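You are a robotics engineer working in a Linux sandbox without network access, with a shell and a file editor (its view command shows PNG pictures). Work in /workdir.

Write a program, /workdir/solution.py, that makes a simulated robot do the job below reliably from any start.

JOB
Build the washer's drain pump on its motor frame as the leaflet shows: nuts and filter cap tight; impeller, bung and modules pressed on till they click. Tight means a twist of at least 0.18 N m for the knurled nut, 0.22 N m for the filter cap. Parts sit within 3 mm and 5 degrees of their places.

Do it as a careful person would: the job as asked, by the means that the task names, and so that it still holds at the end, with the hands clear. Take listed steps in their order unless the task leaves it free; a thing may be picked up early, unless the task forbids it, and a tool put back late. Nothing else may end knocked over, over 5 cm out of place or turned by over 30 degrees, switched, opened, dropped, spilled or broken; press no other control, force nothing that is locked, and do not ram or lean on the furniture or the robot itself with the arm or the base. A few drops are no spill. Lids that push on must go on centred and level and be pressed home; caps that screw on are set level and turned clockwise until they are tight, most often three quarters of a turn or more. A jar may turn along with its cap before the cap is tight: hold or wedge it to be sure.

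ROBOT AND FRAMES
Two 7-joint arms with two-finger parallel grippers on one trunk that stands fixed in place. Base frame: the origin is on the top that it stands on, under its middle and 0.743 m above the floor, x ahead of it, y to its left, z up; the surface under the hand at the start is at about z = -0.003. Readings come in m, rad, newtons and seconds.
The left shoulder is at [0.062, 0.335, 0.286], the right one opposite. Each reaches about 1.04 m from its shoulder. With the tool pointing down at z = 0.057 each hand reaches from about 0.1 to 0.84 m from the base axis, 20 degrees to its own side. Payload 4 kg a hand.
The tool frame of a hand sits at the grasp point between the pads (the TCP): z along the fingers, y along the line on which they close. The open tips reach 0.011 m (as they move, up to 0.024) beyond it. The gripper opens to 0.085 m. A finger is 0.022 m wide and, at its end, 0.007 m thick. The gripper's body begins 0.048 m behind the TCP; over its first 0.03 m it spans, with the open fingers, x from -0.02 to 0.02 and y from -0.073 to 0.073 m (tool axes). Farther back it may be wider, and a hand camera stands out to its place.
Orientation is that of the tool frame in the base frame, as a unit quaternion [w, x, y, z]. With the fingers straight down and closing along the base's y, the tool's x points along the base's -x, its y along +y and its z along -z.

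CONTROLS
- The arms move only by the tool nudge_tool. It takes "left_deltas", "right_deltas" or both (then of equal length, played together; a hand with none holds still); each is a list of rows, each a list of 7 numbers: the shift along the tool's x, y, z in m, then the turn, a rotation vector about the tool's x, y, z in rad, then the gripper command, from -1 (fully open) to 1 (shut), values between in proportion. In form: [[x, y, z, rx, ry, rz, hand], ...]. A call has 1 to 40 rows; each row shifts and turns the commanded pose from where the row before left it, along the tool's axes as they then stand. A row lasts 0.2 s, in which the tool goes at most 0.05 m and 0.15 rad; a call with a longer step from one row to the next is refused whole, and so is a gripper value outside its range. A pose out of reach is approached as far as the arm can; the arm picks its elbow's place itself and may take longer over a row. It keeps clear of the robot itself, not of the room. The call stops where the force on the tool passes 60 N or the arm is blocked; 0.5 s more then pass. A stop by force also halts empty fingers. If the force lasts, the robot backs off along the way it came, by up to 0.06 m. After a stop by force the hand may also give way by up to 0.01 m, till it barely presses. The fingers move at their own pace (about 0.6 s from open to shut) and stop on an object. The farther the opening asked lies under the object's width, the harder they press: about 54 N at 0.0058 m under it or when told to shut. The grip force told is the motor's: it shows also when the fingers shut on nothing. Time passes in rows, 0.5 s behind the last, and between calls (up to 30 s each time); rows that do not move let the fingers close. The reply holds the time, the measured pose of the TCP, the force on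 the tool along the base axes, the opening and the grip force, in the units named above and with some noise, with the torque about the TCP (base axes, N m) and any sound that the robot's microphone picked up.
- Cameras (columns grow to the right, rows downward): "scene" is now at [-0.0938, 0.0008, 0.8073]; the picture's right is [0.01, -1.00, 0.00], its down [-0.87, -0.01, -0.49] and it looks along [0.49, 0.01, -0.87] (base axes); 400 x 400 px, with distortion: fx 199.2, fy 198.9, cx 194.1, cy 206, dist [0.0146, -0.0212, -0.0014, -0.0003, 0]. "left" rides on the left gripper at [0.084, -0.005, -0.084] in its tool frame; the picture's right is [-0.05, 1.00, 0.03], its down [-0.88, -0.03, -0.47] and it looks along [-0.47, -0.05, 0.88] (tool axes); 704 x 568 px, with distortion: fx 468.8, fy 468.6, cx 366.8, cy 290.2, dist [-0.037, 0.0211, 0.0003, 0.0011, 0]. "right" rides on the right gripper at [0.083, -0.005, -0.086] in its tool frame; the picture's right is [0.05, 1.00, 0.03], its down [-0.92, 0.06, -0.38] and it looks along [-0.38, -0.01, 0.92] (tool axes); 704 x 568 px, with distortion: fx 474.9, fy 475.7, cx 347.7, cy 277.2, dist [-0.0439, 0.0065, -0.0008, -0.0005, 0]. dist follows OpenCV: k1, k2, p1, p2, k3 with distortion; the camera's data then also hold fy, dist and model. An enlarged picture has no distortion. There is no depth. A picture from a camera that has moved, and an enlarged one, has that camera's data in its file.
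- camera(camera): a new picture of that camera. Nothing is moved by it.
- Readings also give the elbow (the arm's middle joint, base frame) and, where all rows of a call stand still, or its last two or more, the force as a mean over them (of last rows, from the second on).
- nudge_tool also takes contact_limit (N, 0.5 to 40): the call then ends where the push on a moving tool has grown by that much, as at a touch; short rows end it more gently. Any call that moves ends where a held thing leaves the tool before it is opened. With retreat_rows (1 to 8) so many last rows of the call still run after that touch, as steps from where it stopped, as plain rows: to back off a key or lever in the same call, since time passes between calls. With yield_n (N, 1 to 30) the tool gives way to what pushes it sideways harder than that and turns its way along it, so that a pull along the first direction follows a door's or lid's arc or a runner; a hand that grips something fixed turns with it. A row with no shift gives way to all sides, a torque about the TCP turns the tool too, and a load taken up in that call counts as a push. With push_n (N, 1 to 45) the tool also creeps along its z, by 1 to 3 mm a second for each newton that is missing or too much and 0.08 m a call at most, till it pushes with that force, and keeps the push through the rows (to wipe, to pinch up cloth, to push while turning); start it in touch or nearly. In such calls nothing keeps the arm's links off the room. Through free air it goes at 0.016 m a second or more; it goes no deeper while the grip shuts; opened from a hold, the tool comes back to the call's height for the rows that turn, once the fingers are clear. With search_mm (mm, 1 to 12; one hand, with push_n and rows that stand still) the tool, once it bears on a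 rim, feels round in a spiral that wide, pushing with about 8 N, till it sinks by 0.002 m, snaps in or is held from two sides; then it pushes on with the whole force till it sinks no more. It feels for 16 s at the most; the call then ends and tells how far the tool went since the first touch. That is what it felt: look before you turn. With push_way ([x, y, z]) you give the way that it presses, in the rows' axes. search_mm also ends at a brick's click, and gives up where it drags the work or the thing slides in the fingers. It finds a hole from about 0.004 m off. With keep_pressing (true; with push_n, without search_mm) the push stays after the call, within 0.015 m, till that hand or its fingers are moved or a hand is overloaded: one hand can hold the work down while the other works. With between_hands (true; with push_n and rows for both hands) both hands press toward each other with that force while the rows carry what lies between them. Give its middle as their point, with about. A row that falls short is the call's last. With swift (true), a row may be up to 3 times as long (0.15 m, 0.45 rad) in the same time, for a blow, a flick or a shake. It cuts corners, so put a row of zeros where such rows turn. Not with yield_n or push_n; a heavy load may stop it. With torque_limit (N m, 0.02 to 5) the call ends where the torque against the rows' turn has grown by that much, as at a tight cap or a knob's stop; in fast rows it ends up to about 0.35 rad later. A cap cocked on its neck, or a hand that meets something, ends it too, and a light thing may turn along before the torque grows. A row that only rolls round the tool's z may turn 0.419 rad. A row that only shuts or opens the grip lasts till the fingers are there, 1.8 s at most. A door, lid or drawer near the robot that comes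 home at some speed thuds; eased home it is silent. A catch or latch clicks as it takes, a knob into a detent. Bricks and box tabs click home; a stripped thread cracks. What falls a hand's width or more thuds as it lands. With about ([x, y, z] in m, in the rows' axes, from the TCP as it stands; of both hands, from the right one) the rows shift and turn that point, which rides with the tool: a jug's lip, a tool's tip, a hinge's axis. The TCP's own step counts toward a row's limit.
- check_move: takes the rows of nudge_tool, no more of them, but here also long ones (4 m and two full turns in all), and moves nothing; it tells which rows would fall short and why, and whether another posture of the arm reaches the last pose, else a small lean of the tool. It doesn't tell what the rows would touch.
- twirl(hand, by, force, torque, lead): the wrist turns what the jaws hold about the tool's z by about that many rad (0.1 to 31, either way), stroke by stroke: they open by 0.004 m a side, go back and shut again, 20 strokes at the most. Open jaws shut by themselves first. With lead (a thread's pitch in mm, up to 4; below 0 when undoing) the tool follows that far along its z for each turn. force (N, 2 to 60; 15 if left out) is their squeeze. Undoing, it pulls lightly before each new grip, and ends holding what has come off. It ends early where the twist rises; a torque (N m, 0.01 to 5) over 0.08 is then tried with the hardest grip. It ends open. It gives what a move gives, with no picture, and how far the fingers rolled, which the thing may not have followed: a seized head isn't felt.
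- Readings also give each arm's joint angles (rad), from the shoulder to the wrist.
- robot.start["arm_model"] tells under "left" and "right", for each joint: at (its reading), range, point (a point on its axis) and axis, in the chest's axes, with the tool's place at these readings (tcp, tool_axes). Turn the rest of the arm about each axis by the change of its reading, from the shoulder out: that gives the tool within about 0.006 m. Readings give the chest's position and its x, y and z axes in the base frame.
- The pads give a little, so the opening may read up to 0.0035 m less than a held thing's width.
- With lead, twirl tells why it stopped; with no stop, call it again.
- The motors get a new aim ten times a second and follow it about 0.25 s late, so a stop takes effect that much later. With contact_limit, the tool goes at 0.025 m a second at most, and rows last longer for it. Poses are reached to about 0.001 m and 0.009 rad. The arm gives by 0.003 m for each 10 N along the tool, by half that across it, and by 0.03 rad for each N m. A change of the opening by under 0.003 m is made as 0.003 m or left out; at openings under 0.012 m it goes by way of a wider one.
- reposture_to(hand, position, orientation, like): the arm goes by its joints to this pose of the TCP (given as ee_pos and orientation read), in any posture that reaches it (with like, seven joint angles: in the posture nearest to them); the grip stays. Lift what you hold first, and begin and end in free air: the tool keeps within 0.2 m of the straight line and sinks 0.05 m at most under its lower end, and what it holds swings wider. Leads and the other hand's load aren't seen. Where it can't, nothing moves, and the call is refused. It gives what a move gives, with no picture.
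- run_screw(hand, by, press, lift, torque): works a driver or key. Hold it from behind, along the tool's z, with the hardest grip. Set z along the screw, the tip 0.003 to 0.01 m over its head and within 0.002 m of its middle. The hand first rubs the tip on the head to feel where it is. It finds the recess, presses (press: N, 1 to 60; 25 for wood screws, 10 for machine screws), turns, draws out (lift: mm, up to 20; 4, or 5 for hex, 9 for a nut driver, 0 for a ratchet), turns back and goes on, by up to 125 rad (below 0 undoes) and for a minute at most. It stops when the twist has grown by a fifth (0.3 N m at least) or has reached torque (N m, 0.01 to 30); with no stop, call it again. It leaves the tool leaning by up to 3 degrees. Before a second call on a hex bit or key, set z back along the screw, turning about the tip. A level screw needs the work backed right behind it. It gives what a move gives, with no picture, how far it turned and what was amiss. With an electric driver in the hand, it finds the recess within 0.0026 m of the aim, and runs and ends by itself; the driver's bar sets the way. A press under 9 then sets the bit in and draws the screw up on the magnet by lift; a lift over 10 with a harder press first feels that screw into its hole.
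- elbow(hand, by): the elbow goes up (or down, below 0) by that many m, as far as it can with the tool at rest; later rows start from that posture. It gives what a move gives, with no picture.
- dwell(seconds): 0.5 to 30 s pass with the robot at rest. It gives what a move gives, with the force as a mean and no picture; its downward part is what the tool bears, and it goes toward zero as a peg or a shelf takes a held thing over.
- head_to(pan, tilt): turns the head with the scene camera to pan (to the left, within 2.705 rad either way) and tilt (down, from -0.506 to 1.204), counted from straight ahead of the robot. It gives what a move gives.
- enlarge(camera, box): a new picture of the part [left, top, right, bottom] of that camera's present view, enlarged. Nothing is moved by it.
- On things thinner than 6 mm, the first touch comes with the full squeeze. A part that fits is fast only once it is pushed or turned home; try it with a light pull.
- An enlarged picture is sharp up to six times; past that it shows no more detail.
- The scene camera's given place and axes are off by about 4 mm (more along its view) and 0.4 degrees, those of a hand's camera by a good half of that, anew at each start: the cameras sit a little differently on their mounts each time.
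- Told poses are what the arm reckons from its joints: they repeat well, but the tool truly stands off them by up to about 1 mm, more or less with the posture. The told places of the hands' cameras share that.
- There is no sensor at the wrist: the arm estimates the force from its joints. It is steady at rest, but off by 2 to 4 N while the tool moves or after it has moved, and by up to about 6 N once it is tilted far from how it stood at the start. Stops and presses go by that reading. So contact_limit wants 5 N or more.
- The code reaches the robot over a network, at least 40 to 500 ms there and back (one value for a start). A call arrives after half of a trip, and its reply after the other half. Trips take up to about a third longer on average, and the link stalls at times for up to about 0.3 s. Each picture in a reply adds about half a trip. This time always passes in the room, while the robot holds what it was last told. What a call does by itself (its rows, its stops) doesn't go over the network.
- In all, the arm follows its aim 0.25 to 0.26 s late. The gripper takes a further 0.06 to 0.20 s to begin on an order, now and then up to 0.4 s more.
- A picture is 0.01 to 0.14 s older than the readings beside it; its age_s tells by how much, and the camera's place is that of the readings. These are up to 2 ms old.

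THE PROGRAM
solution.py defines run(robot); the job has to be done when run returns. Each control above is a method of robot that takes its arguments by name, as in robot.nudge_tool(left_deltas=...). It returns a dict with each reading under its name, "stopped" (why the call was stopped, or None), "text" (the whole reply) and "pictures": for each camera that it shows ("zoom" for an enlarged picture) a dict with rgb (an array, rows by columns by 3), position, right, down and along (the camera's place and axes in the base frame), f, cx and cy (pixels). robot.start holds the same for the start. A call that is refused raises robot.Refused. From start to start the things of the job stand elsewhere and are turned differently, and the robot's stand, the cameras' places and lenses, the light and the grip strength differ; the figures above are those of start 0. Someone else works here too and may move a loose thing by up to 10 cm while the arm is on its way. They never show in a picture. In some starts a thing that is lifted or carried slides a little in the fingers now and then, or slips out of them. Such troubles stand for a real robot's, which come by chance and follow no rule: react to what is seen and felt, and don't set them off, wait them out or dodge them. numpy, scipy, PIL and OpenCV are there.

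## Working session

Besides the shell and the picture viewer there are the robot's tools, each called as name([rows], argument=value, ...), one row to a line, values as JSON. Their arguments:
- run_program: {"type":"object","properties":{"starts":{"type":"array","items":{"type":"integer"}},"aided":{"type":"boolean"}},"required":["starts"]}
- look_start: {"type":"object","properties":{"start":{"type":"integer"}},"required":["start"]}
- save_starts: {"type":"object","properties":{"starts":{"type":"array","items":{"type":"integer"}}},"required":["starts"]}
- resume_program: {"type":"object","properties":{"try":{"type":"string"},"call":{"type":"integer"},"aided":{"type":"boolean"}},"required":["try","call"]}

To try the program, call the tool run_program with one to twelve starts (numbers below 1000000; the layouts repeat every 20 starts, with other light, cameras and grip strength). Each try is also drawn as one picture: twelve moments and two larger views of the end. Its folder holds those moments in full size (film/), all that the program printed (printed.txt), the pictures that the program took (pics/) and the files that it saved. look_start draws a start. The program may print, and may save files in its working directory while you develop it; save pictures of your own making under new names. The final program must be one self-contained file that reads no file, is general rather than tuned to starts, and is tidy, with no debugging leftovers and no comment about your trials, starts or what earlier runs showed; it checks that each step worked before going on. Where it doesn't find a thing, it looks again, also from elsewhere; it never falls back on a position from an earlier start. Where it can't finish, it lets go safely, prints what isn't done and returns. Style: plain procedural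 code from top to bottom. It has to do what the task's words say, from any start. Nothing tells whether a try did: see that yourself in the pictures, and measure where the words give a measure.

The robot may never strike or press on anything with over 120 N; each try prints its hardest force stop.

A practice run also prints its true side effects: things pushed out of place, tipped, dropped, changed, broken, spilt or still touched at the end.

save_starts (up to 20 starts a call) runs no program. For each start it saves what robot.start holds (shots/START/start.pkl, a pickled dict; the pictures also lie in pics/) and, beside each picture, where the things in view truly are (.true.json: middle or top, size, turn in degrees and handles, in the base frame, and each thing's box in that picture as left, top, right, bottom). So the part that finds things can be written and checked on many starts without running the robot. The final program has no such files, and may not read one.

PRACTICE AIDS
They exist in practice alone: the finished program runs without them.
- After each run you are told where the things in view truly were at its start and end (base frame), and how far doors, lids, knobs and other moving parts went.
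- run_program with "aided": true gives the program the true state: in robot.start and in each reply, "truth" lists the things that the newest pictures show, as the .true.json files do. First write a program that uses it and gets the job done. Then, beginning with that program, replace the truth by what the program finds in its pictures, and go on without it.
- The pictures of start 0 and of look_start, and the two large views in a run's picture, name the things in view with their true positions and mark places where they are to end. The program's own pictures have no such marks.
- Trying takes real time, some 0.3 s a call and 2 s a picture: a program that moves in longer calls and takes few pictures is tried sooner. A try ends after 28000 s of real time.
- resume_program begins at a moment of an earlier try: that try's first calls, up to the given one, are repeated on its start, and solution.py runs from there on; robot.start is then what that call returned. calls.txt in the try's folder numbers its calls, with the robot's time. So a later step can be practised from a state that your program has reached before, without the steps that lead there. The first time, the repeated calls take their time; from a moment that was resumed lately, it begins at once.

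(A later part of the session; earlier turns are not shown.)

```bash
cd /workdir && cat src/40_motion.py src/50_look.py src/60_survey.py
```

```text
# ---------------------------------------------------------------- moving the arms

OPEN = 0.085
STRETCH = 0.716
STIFFNESS = 2700
WRIST = -0.31 * Z
DOWN = pose(axes=np.diag([-1.0, 1.0, -1.0]))
state = {}
arms = {}


class Trouble(Exception):
    """A step did not go as intended."""


def call(control, **arguments):
    try:
        reply = getattr(state["robot"], control)(**arguments)
    except state["robot"].Refused as refusal:
        raise Trouble(f"{control} was refused: {refusal}") from None
    state["last"] = reply
    if "time_s" in reply:
        state["reply"] = reply
    return reply


def reading(hand, name):
    return np.array(state["reply"][f"{hand}_{name}"], float)


def tool(hand):
    return pose(reading(hand, "ee_pos"), Rotation.from_quat(np.roll(reading(hand, "orientation"), -1)).as_matrix())


def downward(place, yaw=0.0, lean=0.0):
    """A tool pose that points down, its camera looking towards yaw; lean tips the camera's side up."""
    return pose(place, turn(yaw * Z)) @ DOWN @ spin(lean * Y)


def other(hand):
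    return HANDS[hand == "left"]


def shoulder(hand):
    return apply(state["chest"], arms[hand]["model"]["point"][1])


def heading_of(hand, place):
    return np.arctan2(*(place - shoulder(hand))[1::-1])


def forward(hand, joints):
    """The tool's pose at these joint angles, and a point on and the direction of each joint's axis."""
    model = arms[hand]["model"]
    chain, points, axes = state["chest"], [], []
    for point, axis, angle in zip(model["point"], model["axis"], joints - model["at"]):
        points.append(apply(chain, point))
        axes.append(chain[:3, :3] @ axis)
        rotation = turn(axis * angle)
        chain = chain @ pose(point - rotation @ point, rotation)
    return chain @ pose(model["tcp"], model["tool_axes"].T), np.array(points), np.array(axes)


def off_mast(points):
    """Distances from the head's mast, which leans back between the arms."""
    return length(np.cross(points - 0.11 * Z, unit(Z - 0.25 * X)))


def posture(hand, target, margin=0.1):
    """Joint angles, elbow up, that reach the target clear of the mast and the joints' ends; None if there are none."""
    model = arms[hand]["model"]
    wrist = apply(inverse(state["chest"]) @ target, WRIST) - model["point"][1]
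    if not 0.24 < length(wrist) < STRETCH - 0.1 * margin:
        return None
    heading = np.arctan2(wrist[1], wrist[0]) * model["axis"][0, 2]
    joints = np.array([heading, 0.5, 0, 1.6, 0, 1.04, 0])
    joints[6] = yaw_of(inverse(forward(hand, joints)[0]) @ target) * np.sign(model["axis"][6] @ model["tool_axes"][2])
    for _ in range(25):
        now, points, axes = forward(hand, joints)
        miss = np.r_[target[:3, 3] - now[:3, 3], 0.3 * cv2.Rodrigues(target[:3, :3] @ now[:3, :3].T)[0][:, 0]]
        if length(miss) < 0.2 * MM:
            joints = wrap(joints)
            slack = np.minimum(joints - model["range"][:, 0], model["range"][:, 1] - joints)
            clear = off_mast(np.linspace(points[3], points[5], 8)).min() > 0.15 + 0.2 * margin
            return joints if clear and (slack > margin * np.array([1, 1, 1, 0.3, 1, 1, 3])).all() else None
        slopes = np.vstack([np.cross(axes, now[:3, 3] - points).T, 0.3 * axes.T]) * [1, 1, 0, 1, 1, 1, 1]
        step = slopes.T @ np.linalg.solve(slopes @ slopes.T + 1e-5 * np.eye(6), miss)
        joints = joints + step * min(1, 0.5 / np.abs(step).max())
    return None


def between(start, end, share):
    return pose(start[:3, 3] + share * (end[:3, 3] - start[:3, 3]),
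                start[:3, :3] @ turn(share * turn_vector(inverse(start) @ end)))


def line(start, end, stride=0.045, swing=0.14):
    """Poses from just after start to end, in even steps."""
    count = int(max(np.divide(gap(start, end), (stride, swing)))) + 1
    return [between(start, end, share) for share in np.arange(1, count + 1) / count]


def aim(hand):
    """The pose that the arm is commanded to. The readings scatter round it, and rows start from it."""
    return arms[hand]["aim"]


def reckon_aim(hand, anew, push=0.0):
    """Refine the aim with the latest reading, or take it anew from the reading and the downward push."""
    arm, now = arms[hand], raised(tool(hand), -push / STIFFNESS)
    anew = anew or np.greater(gap(now, arm["aim"]), (0.003, 0.03)).any()
    arm["readings"] = 1 if anew else min(arm["readings"] + 1, 6)
    arm["aim"] = now if anew else between(arm["aim"], now, 1 / arm["readings"])


def rows_for(hand, poses):
    steps = [inverse(before) @ after for before, after in zip([aim(hand)] + poses, poses)]
    return [np.r_[step[:3, 3], turn_vector(step), 1 - 2 * arms[hand]["opening"] / OPEN].tolist() for step in steps]


def follow(hand, poses, opening=None, **options):
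    """Send the tool through these poses, one row each. Returns the reply."""
    if opening is not None:
        arms[hand]["opening"] = float(np.clip(opening, 0, OPEN))
    rows = rows_for(hand, poses)
    for first in range(0, len(rows), 40):
        reply = call("nudge_tool", **{f"{hand}_deltas": rows[first:first + 40]}, **options)
        if reply["stopped"]:
            break
    if arms[hand]["hold"] and "left the tool" in str(reply["stopped"]):
        arms[hand]["hold"]["gone"] = True
    moved, arms[hand]["aim"] = poses[-1] is not aim(hand), poses[-1]
    if "push_n" in options:
        reckon_aim(hand, True, reading(hand, "wrist_force")[2])
    elif reply["stopped"] or moved and not options:
        reckon_aim(hand, bool(reply["stopped"]))
    return reply


def move(hand, target, opening=None, stride=0.045, **options):
    return follow(hand, line(aim(hand), target, stride) + [target], opening, **options)


def cruise(hand, poses, opening=None):
    """Follow poses on which nothing should stop the hand."""
    stopped = follow(hand, poses + poses[-1:], opening)["stopped"]
    if stopped:
        raise Trouble(stopped)


def grip(hand, opening):
    follow(hand, [aim(hand)], opening)
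    return float(reading(hand, "grip_width"))


def swing_path(hand, target, goal):
    """Poses from the tool to the target round the shoulder, turning the wrist the way its joint allows."""
    start, now = aim(hand), reading(hand, "joint angles")
    ends = np.array([start[:3, 3], target[:3, 3]]) - shoulder(hand)
    radii, headings = length(ends[:, :2]), np.arctan2(ends[:, 1], ends[:, 0])
    sweep = length([radii.max() * (headings[1] - headings[0]), radii[1] - radii[0], ends[1, 2] - ends[0, 2]])
    between = [forward(hand, now + share * (goal - now))[0] for share in np.linspace(0, 1, 13)]
    count = int(max(sweep / 0.04, sum(gap(a, b)[1] for a, b in zip(between, between[1:])) / 0.13)) + 1
    path = []
    for share in np.arange(1, count) / count:
        radius, heading, height = (np.interp(share, [0, 1], v) for v in (radii, headings, ends[:, 2]))
        path.append(pose(shoulder(hand) + [radius * np.cos(heading), radius * np.sin(heading), height],
                         forward(hand, now + share * (goal - now))[0][:3, :3]))
    return [start] + path + [target]


def within_reach(hand, target):
    """The target, drawn in towards the shoulder if the arm is too short for it."""
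    wrist = apply(target, WRIST) - shoulder(hand)
    excess = length(wrist[:2]) - np.sqrt(max((STRETCH - 0.006) ** 2 - wrist[2] ** 2, 0.04))
    return pose(-max(excess, 0) * unit(wrist * [1, 1, 0])) @ target


def draped(hand, path, points):
    """The path lifted into one arc on which these points of the tool clear all that is on the bench."""
    roof = np.maximum(obstacles()[-1], 0.06) + 0.018
    lifts = [max(0, depths_in(roof, apply(step, points)).max()) for step in path]
    heights = np.array([step[2, 3] for step in path]) + lifts
    heights = np.maximum(heights, ndimage.maximum_filter1d(heights * (np.array(lifts) > 0), 3))
    heights = np.minimum(np.maximum.accumulate(heights), np.maximum.accumulate(heights[::-1])[::-1])
    return [within_reach(hand, raised(step, height - step[2, 3])) for step, height in zip(path, heights)]


def reposture(hand, target, joints):
    """Let the arm go by its joints to the target, in the posture nearest to these joint angles."""
    call("reposture_to", hand=hand, position=target[:3, 3].tolist(), like=joints.tolist(),
         orientation=np.roll(Rotation.from_matrix(target[:3, :3]).as_quat(), 1).tolist())
    reckon_aim(hand, True)


def travel(hand, target, opening=None):
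    """Take the hand and its load up, across and down to the target."""
    goal = posture(hand, target, 0)
    if goal is None:
        raise Trouble(f"the {hand} arm does not reach")
    widths = [float(reading(hand, "grip_width"))] + ([] if opening is None else [opening])
    points, hold = [hand_points(hand, width) for width in widths], arms[hand]["hold"]
    if hold:
        points.append(apply(hold["pose"], skin(shape_of(hold["part"]["kind"]), 0.008)) + 0.005 * Z)
    arc = draped(hand, swing_path(hand, target, goal), np.vstack(points))
    if gap(aim(hand), arc[0])[0] > 0.008:
        cruise(hand, line(aim(hand), arc[0]))
    path = [step for before, after in zip([aim(hand)] + arc[1:], arc[1:]) for step in line(before, after, 0.049, 0.148)]
    samples = path[::-1][::1 + len(path) // 40][::-1]
    if "every row is in reach" in call("check_move", **{f"{hand}_deltas": rows_for(hand, samples)})["text"]:
        cruise(hand, path, opening)
    else:
        note("check_move", state["last"]["text"][:300])
    if np.greater(gap(tool(hand), arc[-1]), (0.012, 0.06)).any():
        top = max(max(step[2, 3] for step in arc), world["level"] + 0.3)
        high = [within_reach(hand, raised(step, top - step[2, 3])) for step in swing_path(hand, target, goal)]
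        move(hand, high[0], opening)
        try:
            reposture(hand, high[-1], goal)
        except Trouble:
            for step in high[4::4] + high[-1:]:
                cruise(hand, line(aim(hand), step))
    # Left to itself, the elbow may sag sideways until it is close to the mast.
    if abs(reading(hand, "joint angles")[2]) > 0.2 and off_mast(reading(hand, "elbow")) < 0.2:
        before = reading(hand, "elbow")
        call("elbow", hand=hand, by=0.2)
        note("elbow", before, reading(hand, "elbow"), forward(hand, goal)[1][3], (tool(hand) - aim(hand))[:3, 3] / MM)
        reckon_aim(hand, True)
    if gap(aim(hand), target)[0] > 0.002:
        cruise(hand, line(aim(hand), target, 0.03))
    if np.greater(gap(tool(hand), target), (0.006, 0.05)).any():
        raise Trouble(f"the {hand} hand did not get to its place")


# ---------------------------------------------------------------- looking

def camera_pose(picture):
    axes = np.array([picture["right"], picture["down"], picture["along"]]).T
    return pose(picture["position"], Rotation.from_matrix(axes).as_matrix())


def lens(camera):
    """What a camera would see now, without taking a picture."""
    picture = state["cameras"][camera]
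    eye = tool(camera) @ arms[camera]["mount"] @ arms[camera]["trim"] if camera in HANDS else camera_pose(picture)
    return dict(rgb=picture["rgb"], f=picture["f"], centre=np.array([picture["cx"], picture["cy"]]), eye=eye)


def look(camera, points=None, margin=0.0):
    """Take a view: the whole field, or enlarged to hold these points and a margin round them."""
    whole = lens(camera)
    size = np.array(whole["rgb"].shape[1::-1], float)
    middle, share = size / 2, 1.0
    if points is not None:
        pixels = np.clip(project(whole, points), 0, size)
        border = margin * whole["f"] / length(points - whole["eye"][:3, 3]).min()
        share = np.clip(((np.ptp(pixels, axis=0) + 2 * border) / size).max(), 1 / 6, 1)
        middle = np.clip((pixels.min(0) + pixels.max(0)) / 2, share * size / 2, size - share * size / 2)
    box = np.clip(np.r_[middle - share * size / 2, middle + share * size / 2], 0, np.r_[size, size])
    picture = call("enlarge", camera=camera, box=box.tolist())["pictures"]["zoom"]
    view = dict(rgb=picture["rgb"], tones=cv2.GaussianBlur(tones(picture["rgb"]), (0, 0), 0.8), f=picture["f"],
                centre=np.array([picture["cx"], picture["cy"]]), eye=camera_pose(picture), fingers=[])
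    if camera in HANDS:
        view["hand"] = camera
        view["tool"] = view["eye"] @ inverse(arms[camera]["mount"])
        view["eye"] = view["eye"] @ arms[camera]["trim"]
        view["fingers"] = placed(finger_shape(float(reading(camera, "grip_width"))), view["tool"])
    return view


def eye_on(hand, point, distance, yaw, lean):
    """The tool pose at which the hand's camera has the point in clear view at that distance."""
    eye = downward((0, 0, 0), yaw, lean) @ arms[hand]["mount"]
    return downward(point - apply(eye, distance * unit(Z - 0.1 * Y)), yaw, lean)


def wake(robot):
    """Take over the readings that the robot starts with."""
    start = robot.start
    state.update(robot=robot, reply=start, cameras=dict(start["pictures"]),
                 chest=pose(start["chest position"], Rotation.from_matrix(np.transpose(start["chest axes"])).as_matrix()))
    for camera in HANDS + ("scene",):
        if camera not in state["cameras"]:
            state["cameras"][camera] = call("camera", camera=camera)["pictures"][camera]
    for hand in HANDS:
        model = {name: np.array(value, float) for name, value in start["arm_model"][hand].items()}
        model.update(axis=unit(model["axis"]), tool_axes=Rotation.from_matrix(model["tool_axes"]).as_matrix())
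        arms[hand] = dict(model=model, opening=OPEN, trim=np.eye(4), hold=None,
                          mount=inverse(tool(hand)) @ camera_pose(state["cameras"][hand]))
        reckon_aim(hand, True)


# ---------------------------------------------------------------- getting to know the bench

def outward(hand):
    return 1 if hand == "left" else -1


def perch(hand, x, y):
    """Bring the hand high over its own side, its camera looking straight down, and untwist the arm there."""
    target = downward((x, outward(hand) * (y + 0.04), 0.35), outward(hand) * np.pi / 2, 0.4)
    if gap(tool(hand), target)[0] > 0.03:
        travel(hand, target, OPEN)
        if np.abs(reading(hand, "joint angles")[[2, 4]]).max() > 1.0:
            note("untwist", hand, reading(hand, "joint angles"))
            with suppress(Trouble):
                reposture(hand, target, posture(hand, target, 0))
            note("now", reading(hand, "joint angles"))


def park(hand):
    perch(hand, 0.26, 0.55)


def frame_views(hand):
    """Views of the frame from far and near and from several sides."""
    frame, views = world["frame"], []
    for distance, aside in ((0.42, 2.9), (0.42, 0.4), (0.24, 0.4), (0.24, 2.3), (0.24, 1.2)):
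        yaw = heading_of(hand, frame[:3, 3]) + outward(hand) * aside
        options = [eye_on(hand, apply(frame, 0.03 * Z), nearer * distance, yaw - outward(hand) * back * aside, lean)
                   for lean in (0, -0.25, 0.25) for nearer in (1, 0.9) for back in (0, 0.2, 0.4)]
        options = [option for option in options if option[2, 3] > 0.14 and posture(hand, option) is not None]
        if options:
            travel(hand, options[0], OPEN)
            call("dwell", seconds=0.5)
            views.append(look(hand, corners(shape_of("frame", frame)), 0.025))
    return views


def calibrate(hand, views):
    """Find how the hand's camera truly sits, the frame's pose and the kit's scale from views of the frame."""
    arm, frame, sightings = arms[hand], world["frame"], []
    for view in views:
        where, _ = locate(view, "frame", [frame @ spin(a * Z) for a in (-0.06, -0.03, 0, 0.03, 0.06)], 0.03)
        for reach in (6 * MM, 3 * MM):
            where, support = fit([view], shape_of("frame"), where, [0.02] * 3 + [0.02] * 3, reach=reach)
        if support > 0.55:
            sightings.append((view["tool"] @ arm["mount"], inverse(view["eye"]) @ where))
    if len(sightings) < 3:
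        raise Trouble(f"the {hand} camera does not make out the frame")

    def misfit(x):
        errors = [inverse(pose(x[6:9], turn(x[9:12]) @ turn(yaw_of(frame) * Z))) @ eye @ pose(x[:3], turn(x[3:6]))
                  @ pose(seen[:3, 3] * (1 + x[12]), seen[:3, :3]) for eye, seen in sightings]
        return np.r_[np.ravel([np.r_[error[:3, 3] / (0.25 * MM), turn_vector(error) / 0.002] for error in errors]),
                     x[:3] / (3 * MM), x[3:6] / 0.005, x[9:11] / 0.002, x[12] / 0.05]

    x = least_squares(misfit, np.r_[np.zeros(6), frame[:3, 3], np.zeros(4)], x_scale=MM, loss="soft_l1", f_scale=2).x
    arm["trim"] = pose(x[:3], turn(x[3:6]))
    world.update(frame=pose(x[6:9], turn((yaw_of(frame) + x[11]) * Z)), level=x[8], scale=world["scale"] * (1 + x[12]))


def touch_core(hand):
    """Correct the camera's height on the hand by a light touch on the frame's core."""
    frame = world["frame"]
    spot = apply(frame, world["scale"] * MM * np.array([0, -20, 24])) + tip_reach(0) * Z
    touching = downward(spot, yaw_of(frame) + np.pi / 2)
    if posture(hand, raised(touching, 0.1)) is None:
        return
    travel(hand, raised(touching, 0.1), 0)
    move(hand, raised(touching, 0.02), stride=0.03)
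    touched = move(hand, raised(touching, -0.014), stride=3 * MM, contact_limit=6)["stopped"]
    error = tool(hand)[2, 3] - spot[2]
    move(hand, raised(touching, 0.1))
    if touched and abs(error) < 0.012:
        arms[hand]["trim"] = pose(-error * arms[hand]["mount"][2, :3]) @ arms[hand]["trim"]
        world.update(frame=raised(frame, error), level=world["level"] + error)


def sweep(hand):
    """Views that cover the hand's side of the bench."""
    views = []
    for x, y in ((0.56, 0.06), (0.24, 0.06), (0.26, 0.3), (0.56, 0.3), (0.54, 0.5), (0.26, 0.55)):
        perch(hand, x, y)
        views.append(look(hand))
    return views


def find_parts(views, kinds):
    """Give a place to each part of these kinds that has none and that the views show."""
    for kind in kinds:
        for downs, enough in ((KINDS[kind]["downs"][:1], 0.75), (KINDS[kind]["downs"], 0.45)):
            missing = [part for part in parts if part["kind"] == kind and part["pose"] is None]
            if missing:
                for part, (where, score) in zip(missing, search(views, kind, downs, things(), len(missing))):
                    if score > enough:
                        part["pose"] = where
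                    note("found", kind, where[:3, 3], "%.2f" % score, "up %.1f" % where[2, 2])


def blue_side(views):
    """On which side of the frame, 1 or -1, the blue module's socket is."""
    sockets = apply(world["frame"], world["scale"] * MM * np.array([[[40, -61, 20], [-40, -61, 20]]]))
    right, left = sum(sample(painted(view, "blue"), project(view, sockets)) * in_picture(view, project(view, sockets))
                      for view in views)[0]
    note("blue", right, left)
    return 1 if right >= left else -1


def survey():
    """Find the frame, calibrate both hands on it, and map the bench with the parts on it."""
    world["cartons"][:] = 0.26
    park("right")
    views = sweep("left") + sweep("right")
    world["cartons"][:] = 0
    frames = search(views, "frame", [-Z], [], 1)
    if not frames or frames[0][1] < 0.3:
        raise Trouble("the motor frame was not found")
    world["frame"] = frames[0][0]
    for hand in HANDS[::-1]:
        world["leaflet"] = find_leaflet(views)
        world["cartons"] = carton_heights(views, "card", things())
        park(other(hand))
        calibrate(hand, frame_views(hand))
        touch_core(hand)
        arms[hand]["frame"] = world["frame"]
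        note(hand, world["frame"][:3, 3] / MM, world["scale"])
        for view in views:
            view["eye"] = view["tool"] @ arms[view["hand"]]["mount"] @ arms[view["hand"]]["trim"]
    world["leaflet"], world["blue side"] = find_leaflet(views), blue_side(views)
    find_parts(views, list(KINDS)[1:])
    for part in parts:
        part["examined"] = part["pose"] is not None and part["pose"][2, 2] > 0.9 and part["kind"] not in MODULES
    world["cartons"] = np.maximum(carton_heights(views, "card white", things()), wood_heights(views, things()))
```

```bash
cd /workdir && cat src/70_plan.py src/80_track.py src/85_hold.py
```

```text
# ---------------------------------------------------------------- choosing a grasp
# A grasp is the tool's pose in the part's frame. The jaws always close across the part's axis.

# Per kind, in mm: the width between the jaws, the height of the grip's middle, how far the tips
# pass it, and the height under which they must not go.
GRIPS = {
    "rotor": (23, 19, 8, 3), "coil": (28, 15, 8, 2), "plate": (38.8, 15, 5, 10), "gasket": (56, 4, 2.5, 1.5),
    "seal": (22, 7, 2, 5), "impeller": (31, 7, 4, 2), "housing": (52, 52, 8, 44), "buffer": (18, 4.5, 2.5, 2),
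    "nut": (26, 11, 2, 3), "filter": (37.6, 40, 4, 36), "cap": (59, 20, 6, 5), "capacitor": (22, 17, 4, 2),
    "cut-out": (22, 17, 4, 2), "bung": (16, 12, 5, 2),
}
LEANS = sorted(np.radians(range(-170, 181, 10)), key=abs)
HOVER = 0.06
SEATED = 0.0028


def width_of(kind):
    return GRIPS[kind][0] * world["scale"] * MM


def grasp_for(kind, start, azimuth, lean):
    """The grasp from this side and at this lean, drawn back so that no corner of a pad goes too low."""
    width, middle, beyond, lowest = np.array(GRIPS[kind]) * world["scale"] * MM
    tips = start @ downward(middle * Z, azimuth, lean) @ pose(beyond * Z)
    floor = max(apply(start, lowest * Z)[2] if start[2, 2] > 0.9 else -1, world["level"] + 1.5 * MM)
    slope, lack = tips[2, 0], max(0, floor - tips[2, 3] + 0.011 * abs(tips[2, 0]))
    slide = min(0.005, lack / (abs(slope) + 1e-6), 0.015 * abs(slope))
    back = (lack - slide * abs(slope)) / max(-tips[2, 2], 0.3) + tip_reach(width)
    return inverse(start) @ tips @ pose((np.sign(slope) * slide, 0, -back))


def in_sight(hand, target, point, maps):
    """Whether nothing on the bench would hide the point from the hand's camera at the target."""
    return depths_in(maps[0], np.linspace(point, apply(target, arms[hand]["mount"][:3, 3]), 100)[8:]).max() < 0


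def effort(hand, target, maps, points):
    """How awkward it is for the hand to work at the target; from 1 on it cannot."""
    cost = crowding(maps, target, points) if target[2, 2] < -0.45 else np.inf
    joints = posture(hand, target) if cost < 2 else None
    if joints is None or posture(hand, raised(target, HOVER), 0.02) is None:
        return np.inf
    stretch = length(apply(target, WRIST) - shoulder(hand))
    blind = not in_sight(hand, target, apply(target, 0.02 * Z), maps)
    return (cost + 0.1 * (1 + target[2, 2]) + 0.002 * joints[6] ** 2 + 0.1 * blind
            + np.interp(stretch, [0.24, 0.33, 0.64, 0.71], [0.15, 0, 0, 0.05]))


def best_move(kind, start, goal, maps, limit, barred=()):
    """The easiest way to take a part from one pose to another in one grasp, or None."""
    turns = {0: 1, 1 / 4: 6, 1 / 2: 12, 1: 24}[KINDS[kind]["period"]]
    sides = range(0, 24, {"coil": 6, "impeller": 6 if abs(start[2, 2]) > 0.5 else 3}.get(kind, 1))
    if kind in MODULES:
        sides = (6, 18) if abs(start[2, 0]) < 0.7 else (0, 12)
    points = {hand: hand_points(hand, width_of(kind) + 0.008) for hand in HANDS}
    delicate = {"gasket": 6, "seal": 1, "buffer": 1}.get(kind, 0) * (kind == "gasket" or goal[2, 3] > world["level"] + 0.03)
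    best = None
    for lean in LEANS:
        for hand in HANDS:
            takes = {side: start @ downward(0, side * np.pi / 12, lean) for side in sides}
            takes = [side for side, take in takes.items() if take[2, 2] < -0.45 and abs(take[2, 1]) < 0.22
                     and not any(hand == whose and gap(take, tried)[1] < 0.5 for whose, tried in barred)]
            penalty = (0.1 + delicate) * abs(lean) + 0.5 * lean ** 2 if start[2, 2] > 0.9 else 0.0
            if not takes or penalty >= limit:
                continue
            grasp = spin(-takes[0] * np.pi / 12 * Z) @ grasp_for(kind, start, takes[0] * np.pi / 12, lean)
            grasps = [spin(side * np.pi / 12 * Z) @ grasp for side in range(24)]
            picks = {side: effort(hand, start @ grasps[side], maps, points[hand]) for side in takes}
            for side in range(24):
                cost, take = min([(picks[take] + penalty, take) for take in takes if (side - take) % turns == 0],
                                 default=(np.inf, 0))
                cost += effort(hand, goal @ grasps[side], maps, points[hand]) if cost < limit else 0
                if cost < limit:
                    best = dict(cost=cost, hand=hand, grasp=grasps[take], goal=goal @ spin((side - take) * np.pi / 12 * Z))
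                    limit = cost
    return best


def free_spots(maps):
    """Roomy places on the bench that both arms reach."""
    room = cv2.distanceTransform(np.uint8(maps[0] <= 0), cv2.DIST_L2, 5) * CELL
    spots = CORNER + CELL * grid(range(room.shape[1]), range(room.shape[0]))
    merit = np.minimum(room, 0.1) - 0.2 * np.maximum(length(spots - [0.3, 0]), 0.06) - 9 * (np.abs(spots[..., 0] - 0.35) > 0.2)
    chosen = []
    for _ in range(3):
        chosen.append(spots.reshape(-1, 2)[merit.argmax()])
        merit[length(spots - chosen[-1]) < 0.1] = -9
    return [np.r_[spot, world["level"]] for spot in chosen]


def sides_of(kind):
    """The direction, if any, that is best down when a part is laid on its side."""
    return [down for down in KINDS[kind]["downs"] if down[2] == 0][:1]


def is_free(kind, rest, heights):
    return depths_in(heights, apply(raised(rest, MM), skin(shape_of(kind), 0.006))).max() < 0


def shove_pose(kind, start, way, yaw, lean):
    """The pose of the shut fingers, just over the bench, behind a part or within the gasket."""
    target = downward((0, 0, 0), yaw, lean)
    tips, outline = apply(target, skin(finger_shape(0), 4 * MM)), corners(shape_of(kind, start))
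    tips = tips[tips[:, 2] < tips[:, 2].min() + np.ptp(outline[:, 2])]
    place = outline.mean(0) - tips.mean(0)
    if kind != "gasket":
        place += ((outline @ way).min() - ((tips + place) @ way).max() - 0.003) * way
    return pose([*place[:2], world["level"] + 2 * MM - tips[:, 2].min()]) @ target


def best_shove(kind, start, seat, maps, limit):
    """The easiest way to slide a part along the bench to where it can be gripped, or None."""
    points, best = {hand: hand_points(hand, 0) for hand in HANDS}, None
    headings = yaw_of(start) + np.arange(16) * np.pi / 8
    for distance in (0.04, 0.07, 0.1, 0.13):
        for heading in headings:
            way = turn(heading * Z) @ X
            shift = pose(distance * way)
            if 2 * distance > limit or not all(is_free(kind, step, maps[0]) for step in line(start, shift @ start, 0.01)):
                continue
            options = [(hand, shove_pose(kind, start, way, heading + side * np.pi / 2, lean))
                       for hand in HANDS for side in range(4) for lean in (0, 0.25, -0.25, 0.5, -0.5)]
            costs = [max(effort(hand, end, maps, points[hand]) for end in (target, shift @ target)) for hand, target in options]
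            cost, (hand, target) = min(costs) + 2 * distance, options[np.argmin(costs)]
            after = best_move(kind, shift @ start, seat if start[2, 2] > 0.9 else shift @ start, maps, limit - cost)
            if after:
                limit = cost + after["cost"]
                best = dict(cost=limit, hand=hand, shove=(target, shift @ target), goal=shift @ start)
    return best


def plan(part, seat):
    """A move that takes the part to its seat, or else to a place on the bench from which it gets there."""
    kind, start, maps = part["kind"], part["pose"], obstacles(part)
    best = best_move(kind, start, seat, maps, 4.0, part["barred"])
    limit = best["cost"] - 0.35 if best else 4.0
    downs = [-Z] if start[2, 2] > 0.5 else [-Z] + sides_of(kind)
    for spot in free_spots(maps) if limit > 0 and kind != "gasket" else []:
        for rest in [resting(kind, spot, down, yaw) for down in downs for yaw in np.arange(6) * np.pi / 3]:
            first = is_free(kind, rest, maps[3]) and best_move(kind, start, rest, maps, limit, part["barred"])
            second = first and best_move(kind, rest, seat, maps, limit - first["cost"])
            if second:
                best, limit = dict(first, halfway=True), first["cost"] + second["cost"] - 0.05
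    if (best is None or best["cost"] > 0.75) and on_bench(part):
        best = best_shove(kind, start, seat, maps, min(best["cost"] - 0.3 if best else 9, 1.2)) or best
    if best is None:
        part["barred"] = []
        raise Trouble(f"neither hand gets at the {kind}")
    return best


# ---------------------------------------------------------------- keeping track of a part

def on_bench(part):
    return corners(shape_of(part["kind"], part["pose"]))[:, 2].min() < world["level"] + 0.003


def lose(part, place, what):
    part.update(pose=None, last=place, examined=False)
    raise Trouble(f"the {part['kind']} {what}")


def sight(hand, part):
    """Look at a part from where the hand is and refine its pose. Returns the view."""
    kind, expected = part["kind"], part["pose"]
    view = look(hand, corners(shape_of(kind, expected)), 0.014)
    part["pose"], score = locate(view, kind, [expected], 0.008, things(part))
    note("sight", kind, hand, "%.2f" % score, (part["pose"][:3, 3] - expected[:3, 3]) / MM, np.degrees(turn_vector(part["pose"] @ inverse(expected))))
    if score < 0.42:
        lose(part, expected[:3, 3], "is not where it was")
    return view


def visit(point, yaws, leans, distances):
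    """Bring a camera to where it has the point in clear view. Returns its hand, or None if neither gets there."""
    maps = obstacles()
    for hand in sorted(HANDS, key=lambda hand: length(point - shoulder(hand))):
        points = hand_points(hand, OPEN)
        for option in [eye_on(hand, point, distance, yaw, lean) for yaw in yaws for distance in distances for lean in leans]:
            if (in_sight(hand, option, point, maps) and crowding(maps, option, points) < 0.05
                    and posture(hand, option) is not None):
                park(other(hand))
                travel(hand, option, OPEN)
                return hand
    return None


def find_again(part):
    """Look for a part round where it was last, then all over the bench, then on the frame."""
    views = []
    for place, distances in ((part["last"], (0.34, 0.28, 0.22)), (None, None), (world["frame"][:3, 3], (0.22, 0.26))):
        if place is None:
            for hand in HANDS:
                park(other(hand))
                views += sweep(hand)
            find_parts(views, [part["kind"]])
        else:
            views, place = [], place + depths_in(obstacles()[3], place[None])[0] * Z
            for yaw in (0.5 * np.pi, -0.5 * np.pi, np.pi):
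                hand = part["pose"] is None and visit(place + 0.01 * Z, yaw + np.array([0, 0.5, -0.5]), (0.1, 0.3, -0.2), distances)
                views += [look(hand)] if hand else []
                if len(views) > 1 and hand:
                    find_parts(views, [part["kind"]])
            if part["pose"] is None and len(views) > 1:
                where, score = search_askew(views, part["kind"], things())
                note("askew", score, where is None or (inverse(world["frame"]) @ where)[:3, 2:].T * [[1], [1000]])
                part["pose"] = where if score > 0.5 else None
        if part["pose"] is not None:
            return
    raise Trouble(f"the {part['kind']} was not found")


def foot_mark(part, way):
    """How clearly an end of a part shows a dark socket, or a coil's copper; None if no camera gets to see that end."""
    kind, end = part["kind"], part["pose"] @ way
    if end[2, 2] > 0.4:
        return None
    yaws = np.arctan2(end[1, 2], end[0, 2]) + np.array([0, 0.4, -0.4, 0.7, -0.7]) * (1 if end[2, 2] > -0.9 else 4)
    hand = visit(end[:3, 3], yaws, np.array([-0.3, 0]) - 0.4 * end[2, 2], (0.2, 0.3))
    if hand is None:
        return None
    view = sight(hand, part)
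    spots = np.arange(-8, 9)[:, None] * X + np.arange(-1, 2)[:, None, None] * Y
    size = world["scale"] * MM * {"coil": 1.5, "impeller": 0.75, "bung": 0.8}.get(kind, 1)
    pixels = project(view, apply(part["pose"] @ way, size * spots))
    light, sides = sample(view["tones"][..., 0], pixels).mean(0), [0, 1, -2, -1]
    note("pic foot", kind, "%.2f %.2f" % (light[sides].mean() - light[5:-5].mean(), sample(painted(view, "copper"), pixels)[:, sides].mean()))
    return 0.3 * sample(painted(view, "copper"), pixels)[:, sides].mean() if kind == "coil" else light[sides].mean() - light[5:-5].mean()


def examine(part):
    """See from near by on which face a part lies and which of its ends is its foot."""
    kind, downs = part["kind"], KINDS[part["kind"]]["downs"]
    middle = apply(part["pose"], middle_of(kind))
    hand = len(downs) > 1 and on_bench(part) and visit(middle, np.arange(8) * np.pi / 4, (-0.1, 0.1), (0.18, 0.26))
    if hand:
        view = look(hand, corners(shape_of(kind, part["pose"])), 0.016)
        found = [locate(view, kind, poses, 0.01, things(part)) for poses in [[part["pose"]]] + [stances(kind, middle, [down]) for down in downs]]
        note("pic stances", kind, np.array([score for _, score in found]), "up %.1f" % part["pose"][2, 2])
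        part["pose"] = max(found, key=lambda entry: entry[1])[0]
    part["examined"] = True
    if kind in CLICKS + ("coil",):
        flip = pose(2 * middle_of(kind), turn(np.pi * Y))
        marks = [foot_mark(part, way) for way in (np.eye(4), flip)]
        part["examined"] = marks != [None, None]
        here, there = (0.15 if mark is None else mark for mark in marks)
        if there > here:
            part["pose"] = part["pose"] @ flip


# ---------------------------------------------------------------- holding a part
# An arm's hold has the part, its pose in the tool's frame, and how it looked when it was gripped.

SQUEEZES = {"gasket": 6 * MM, "seal": 3.5 * MM, "buffer": 3 * MM}


def pinched(kind, grasp, width):
    """A part's shape between the jaws, which squeeze rubber rings oval."""
    strain = np.clip(0.75 * (1 - width / width_of(kind)), 0, 0.05) * (kind in SQUEEZES)
    across, along = grasp[:3, 1], np.cross(grasp[:3, 1], Z)
    return placed(shape_of(kind), pose(axes=np.eye(3) + strain * (0.4 * np.outer(along, along) - np.outer(across, across))))


def take(part, hand, grasp):
    """Grip a part and lift it."""
    kind, opening = part["kind"], width_of(part["kind"]) + 0.008
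    span = np.ptp(corners(shape_of(kind)) @ grasp[:3, 1]) if kind in CLICKS else width_of(kind)
    closed = max(span - SQUEEZES.get(kind, 0.01), 0)
    park(other(hand))
    travel(hand, raised(part["pose"] @ grasp, HOVER), opening)
    sight(hand, part)
    target = part["pose"] @ grasp
    move(hand, raised(target, HOVER - 0.005))
    move(hand, target, stride=0.005, contact_limit=8)
    if tool(hand)[2, 3] - target[2, 3] > 0.0025:
        note("blocked at", (tool(hand)[:3, 3] - target[:3, 3]) / MM)
        move(hand, raised(target, HOVER))
        part["barred"].append((hand, target))
        raise Trouble(f"the fingers met something on the way to the {kind}")
    if kind == "gasket":
        # This soft ring holds only if the tips reach right down, so they feel for what it lies on.
        move(hand, raised(target, -0.01), stride=0.002, contact_limit=6)
        move(hand, raised(target, tool(hand)[2, 3] - target[2, 3] + tip_reach(closed) - tip_reach(opening) + 0.5 * MM))
    width = grip(hand, closed)
    view = look(hand, corners(shape_of(kind, part["pose"])), 0.012)
    shape, ray = pinched(kind, grasp, width), part["pose"][:3, 3] - view["eye"][:3, 3]
    # The flatter the view, the less the bench's height tells about the part's distance.
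    lift = 0.15 * MM * (ray[:2] @ ray[:2]) / ray[2] ** 2
    where, support = fit([view], shape, part["pose"], [2 * MM, 2 * MM, lift, 0.002, 0.002, 0.05], things(part))
    note("gripped %.1f of %.1f, %.0f N, %.2f" % (width / MM, span / MM, reading(hand, "grip_force"), support), (inverse(target) @ tool(hand))[:3, 3] / MM, (inverse(target) @ (where - part["pose"]))[:3, 3] / MM)
    if support < 0.3 and kind != "gasket" or not -0.008 < width - span < 0.002:
        grip(hand, opening)
        move(hand, raised(target, HOVER), stride=0.02)
        raise Trouble(f"the {kind} is not between the fingers")
    looks, support = fit([view], shape, where, [MM] * 3 + [0.02] * 3, things(part), 0.6 * MM)
    arms[hand]["hold"] = dict(part=part, shape=shape, width=width, gone=False, tries=0,
                              support=support, looks=inverse(view["tool"]) @ looks,
                              pose=inverse(view["tool"]) @ (part["pose"] if kind == "gasket" else where))
    part["pose"] = None
    move(hand, raised(aim(hand), 0.04), stride=0.008)
    check_hold(hand)


def shove(part, hand, start, end):
    """Slide a part along the bench with the shut fingers and see where it comes to lie."""
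    park(other(hand))
    travel(hand, raised(start, HOVER), OPEN)
    expected = part["pose"]
    sight(hand, part)
    shift = pose((part["pose"] - expected)[:3, 3])
    follow(hand, [raised(shift @ start, HOVER - 0.005)] * 4, 0)
    stopped = (move(hand, shift @ start, stride=0.005, contact_limit=8)["stopped"]
               or move(hand, shift @ end, stride=0.005, contact_limit=10)["stopped"])
    note("shoved", stopped, (tool(hand) - end)[:3, 3] / MM)
    part.update(pose=None, last=(expected + tool(hand) - start)[:3, 3], examined=False)
    move(hand, pose(0.005 * unit((start - end)[:3, 3])) @ aim(hand))
    move(hand, raised(aim(hand), HOVER), stride=0.01)
    find_again(part)


def outline_gap(view, shape, a, b):
    """How far apart the outlines lie that a shape has in the view at two poses."""
    first, second = ((project(view, apply(where, corners(shape))) @ circle(1, 0)[:, :2].T).max(0) for where in (a, b))
    return np.abs(first - second).max() * gap(view["eye"], a)[0] / view["f"]


def slip_seen(view, hold):
    """How a held part has moved in the tool's frame since it was gripped; None if it does not show."""
    shape, covers = hold["shape"], things()
    before = view["tool"] @ hold["looks"]
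    share, seen = paint_share(view, placed(shape, view["tool"] @ hold["pose"]), "red", covers)
    if seen < 0.5:
        note("hidden %.2f" % seen)
        return np.eye(4)
    if hold["part"]["kind"] == "gasket":
        note("gasket share %.2f" % share)
        return np.eye(4) if share > 0.25 else None
    _, kept = fit([view], shape, before, [0.05 * MM] * 3 + [0.002] * 3, covers, 0.4 * MM)
    note("kept %.2f/%.2f" % (kept, hold["support"]))
    if kept > 0.85 * hold["support"]:
        return np.eye(4)
    pinch = view["tool"] @ pose((tip_reach(hold["width"]) - 0.004) * Z)
    across, best = unit(pinch[:3, 1] * [1, 1, 0]), []
    for tilts, play in (([0], 0.002), ([0, -0.2, 0.2, -0.45, 0.45, -0.8, 0.8], 0.15)):
        fits = [fit([view], shape, raised(pinch @ spin(tilt * Y) @ inverse(pinch) @ before, shift),
                    [0.1 * MM, 0.3 * MM, 3 * MM, play / 15, play, play / 15], covers,
                    axes=np.c_[np.cross(across, Z), across, Z], pivot=(inverse(before) @ pinch)[:3, 3])
                for tilt in tilts for shift in (0, -0.004, -0.009, 0.004, 0.009)]
        best.append(max(fits, key=lambda entry: entry[1] - np.dot(gap(entry[0], before), (8, 0.2))))
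    (slid, _), (swung, support) = best
    note("slip %.2f %.2f" % (best[0][1], support), (slid - before)[:3, 3] / MM, np.degrees(turn_vector(inverse(view["tool"]) @ swung @ inverse(hold["looks"]))), "gap %.2f" % (outline_gap(view, shape, slid, swung) / MM))
    if max(support, kept) < 0.5 * hold["support"]:
        return None
    # Light and shade shift the edges a little, which must not pass for a swing.
    where = swung if outline_gap(view, shape, slid, swung) > 0.7 * MM else slid
    return inverse(view["tool"]) @ where @ inverse(hold["looks"]) if support > kept + 0.1 else np.eye(4)


def check_hold(hand, strict=True):
    """See how the part now sits in the fingers. Returns its pose in the tool's frame."""
    hold = arms[hand]["hold"]
    slip = slip_seen(look(hand, corners(shape_of(hold["part"]["kind"], tool(hand) @ hold["pose"])), 0.012), hold)
    if slip is None and hold["gone"] or reading(hand, "grip_width") < hold["width"] - 0.005:
        release(hand, None)
        lose(hold["part"], np.r_[tool(hand)[:2, 3], world["level"]], "slipped out of the fingers")
    if slip is not None:
        hold.update(pose=slip @ hold["pose"], looks=slip @ hold["looks"])
    elif strict:
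        raise Trouble(f"the {hold['part']['kind']} has swung round in the fingers")
    return hold["pose"]


def release(hand, where):
    """Take the push off, open the fingers and draw them up from the part, which stays at that pose."""
    part = arms[hand]["hold"]["part"]
    if tool(hand)[2, 3] - aim(hand)[2, 3] > MM:
        move(hand, tool(hand))
    # The gasket clings to the pads; stretched round the collar, it stays behind as they rise.
    grip(hand, width_of(part["kind"]) + (0.026 if part["kind"] == "gasket" else 0.008))
    arms[hand]["hold"], part["pose"] = None, where
    clear = raised(aim(hand), 0.02)
    cruise(hand, line(aim(hand), clear, 0.004) + line(clear, within_reach(hand, raised(aim(hand), HOVER)), 0.02))


def set_down(hand, goal):
    """Put the held part on the bench."""
    travel(hand, raised(goal @ inverse(arms[hand]["hold"]["pose"]), 0.035))
    move(hand, raised(goal @ inverse(check_hold(hand, False)), 0.028))
    move(hand, raised(aim(hand), -0.032), stride=0.003, contact_limit=6)
    release(hand, goal)


def let_go(hand):
    """Put down on a free spot whatever the hand still holds; what does not come away is left where it is."""
    if not arms[hand]["hold"]:
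        return
    held, maps, kind = check_hold(hand, False), obstacles(), arms[hand]["hold"]["part"]["kind"]
    arms[hand]["hold"]["tries"] += 1
    if arms[hand]["hold"]["tries"] > 2:
        return release(hand, tool(hand) @ held)
    points = hand_points(hand, width_of(kind) + 0.008)
    downs = [-Z] + [turn(angle * Z) @ side for side in sides_of(kind)
                    for angle in np.arange(0, 6.2, 2 * np.pi * (KINDS[kind]["period"] or 1 / 12))]
    rests = [resting(kind, spot, down, yaw) for spot in free_spots(maps) for down in downs for yaw in np.arange(12) * np.pi / 6]
    set_down(hand, min(rests, key=lambda rest: effort(hand, rest @ inverse(held), maps, points)
                       - 0.4 * rest[2, 2] + 9 * (not is_free(kind, rest, maps[3]))))
```

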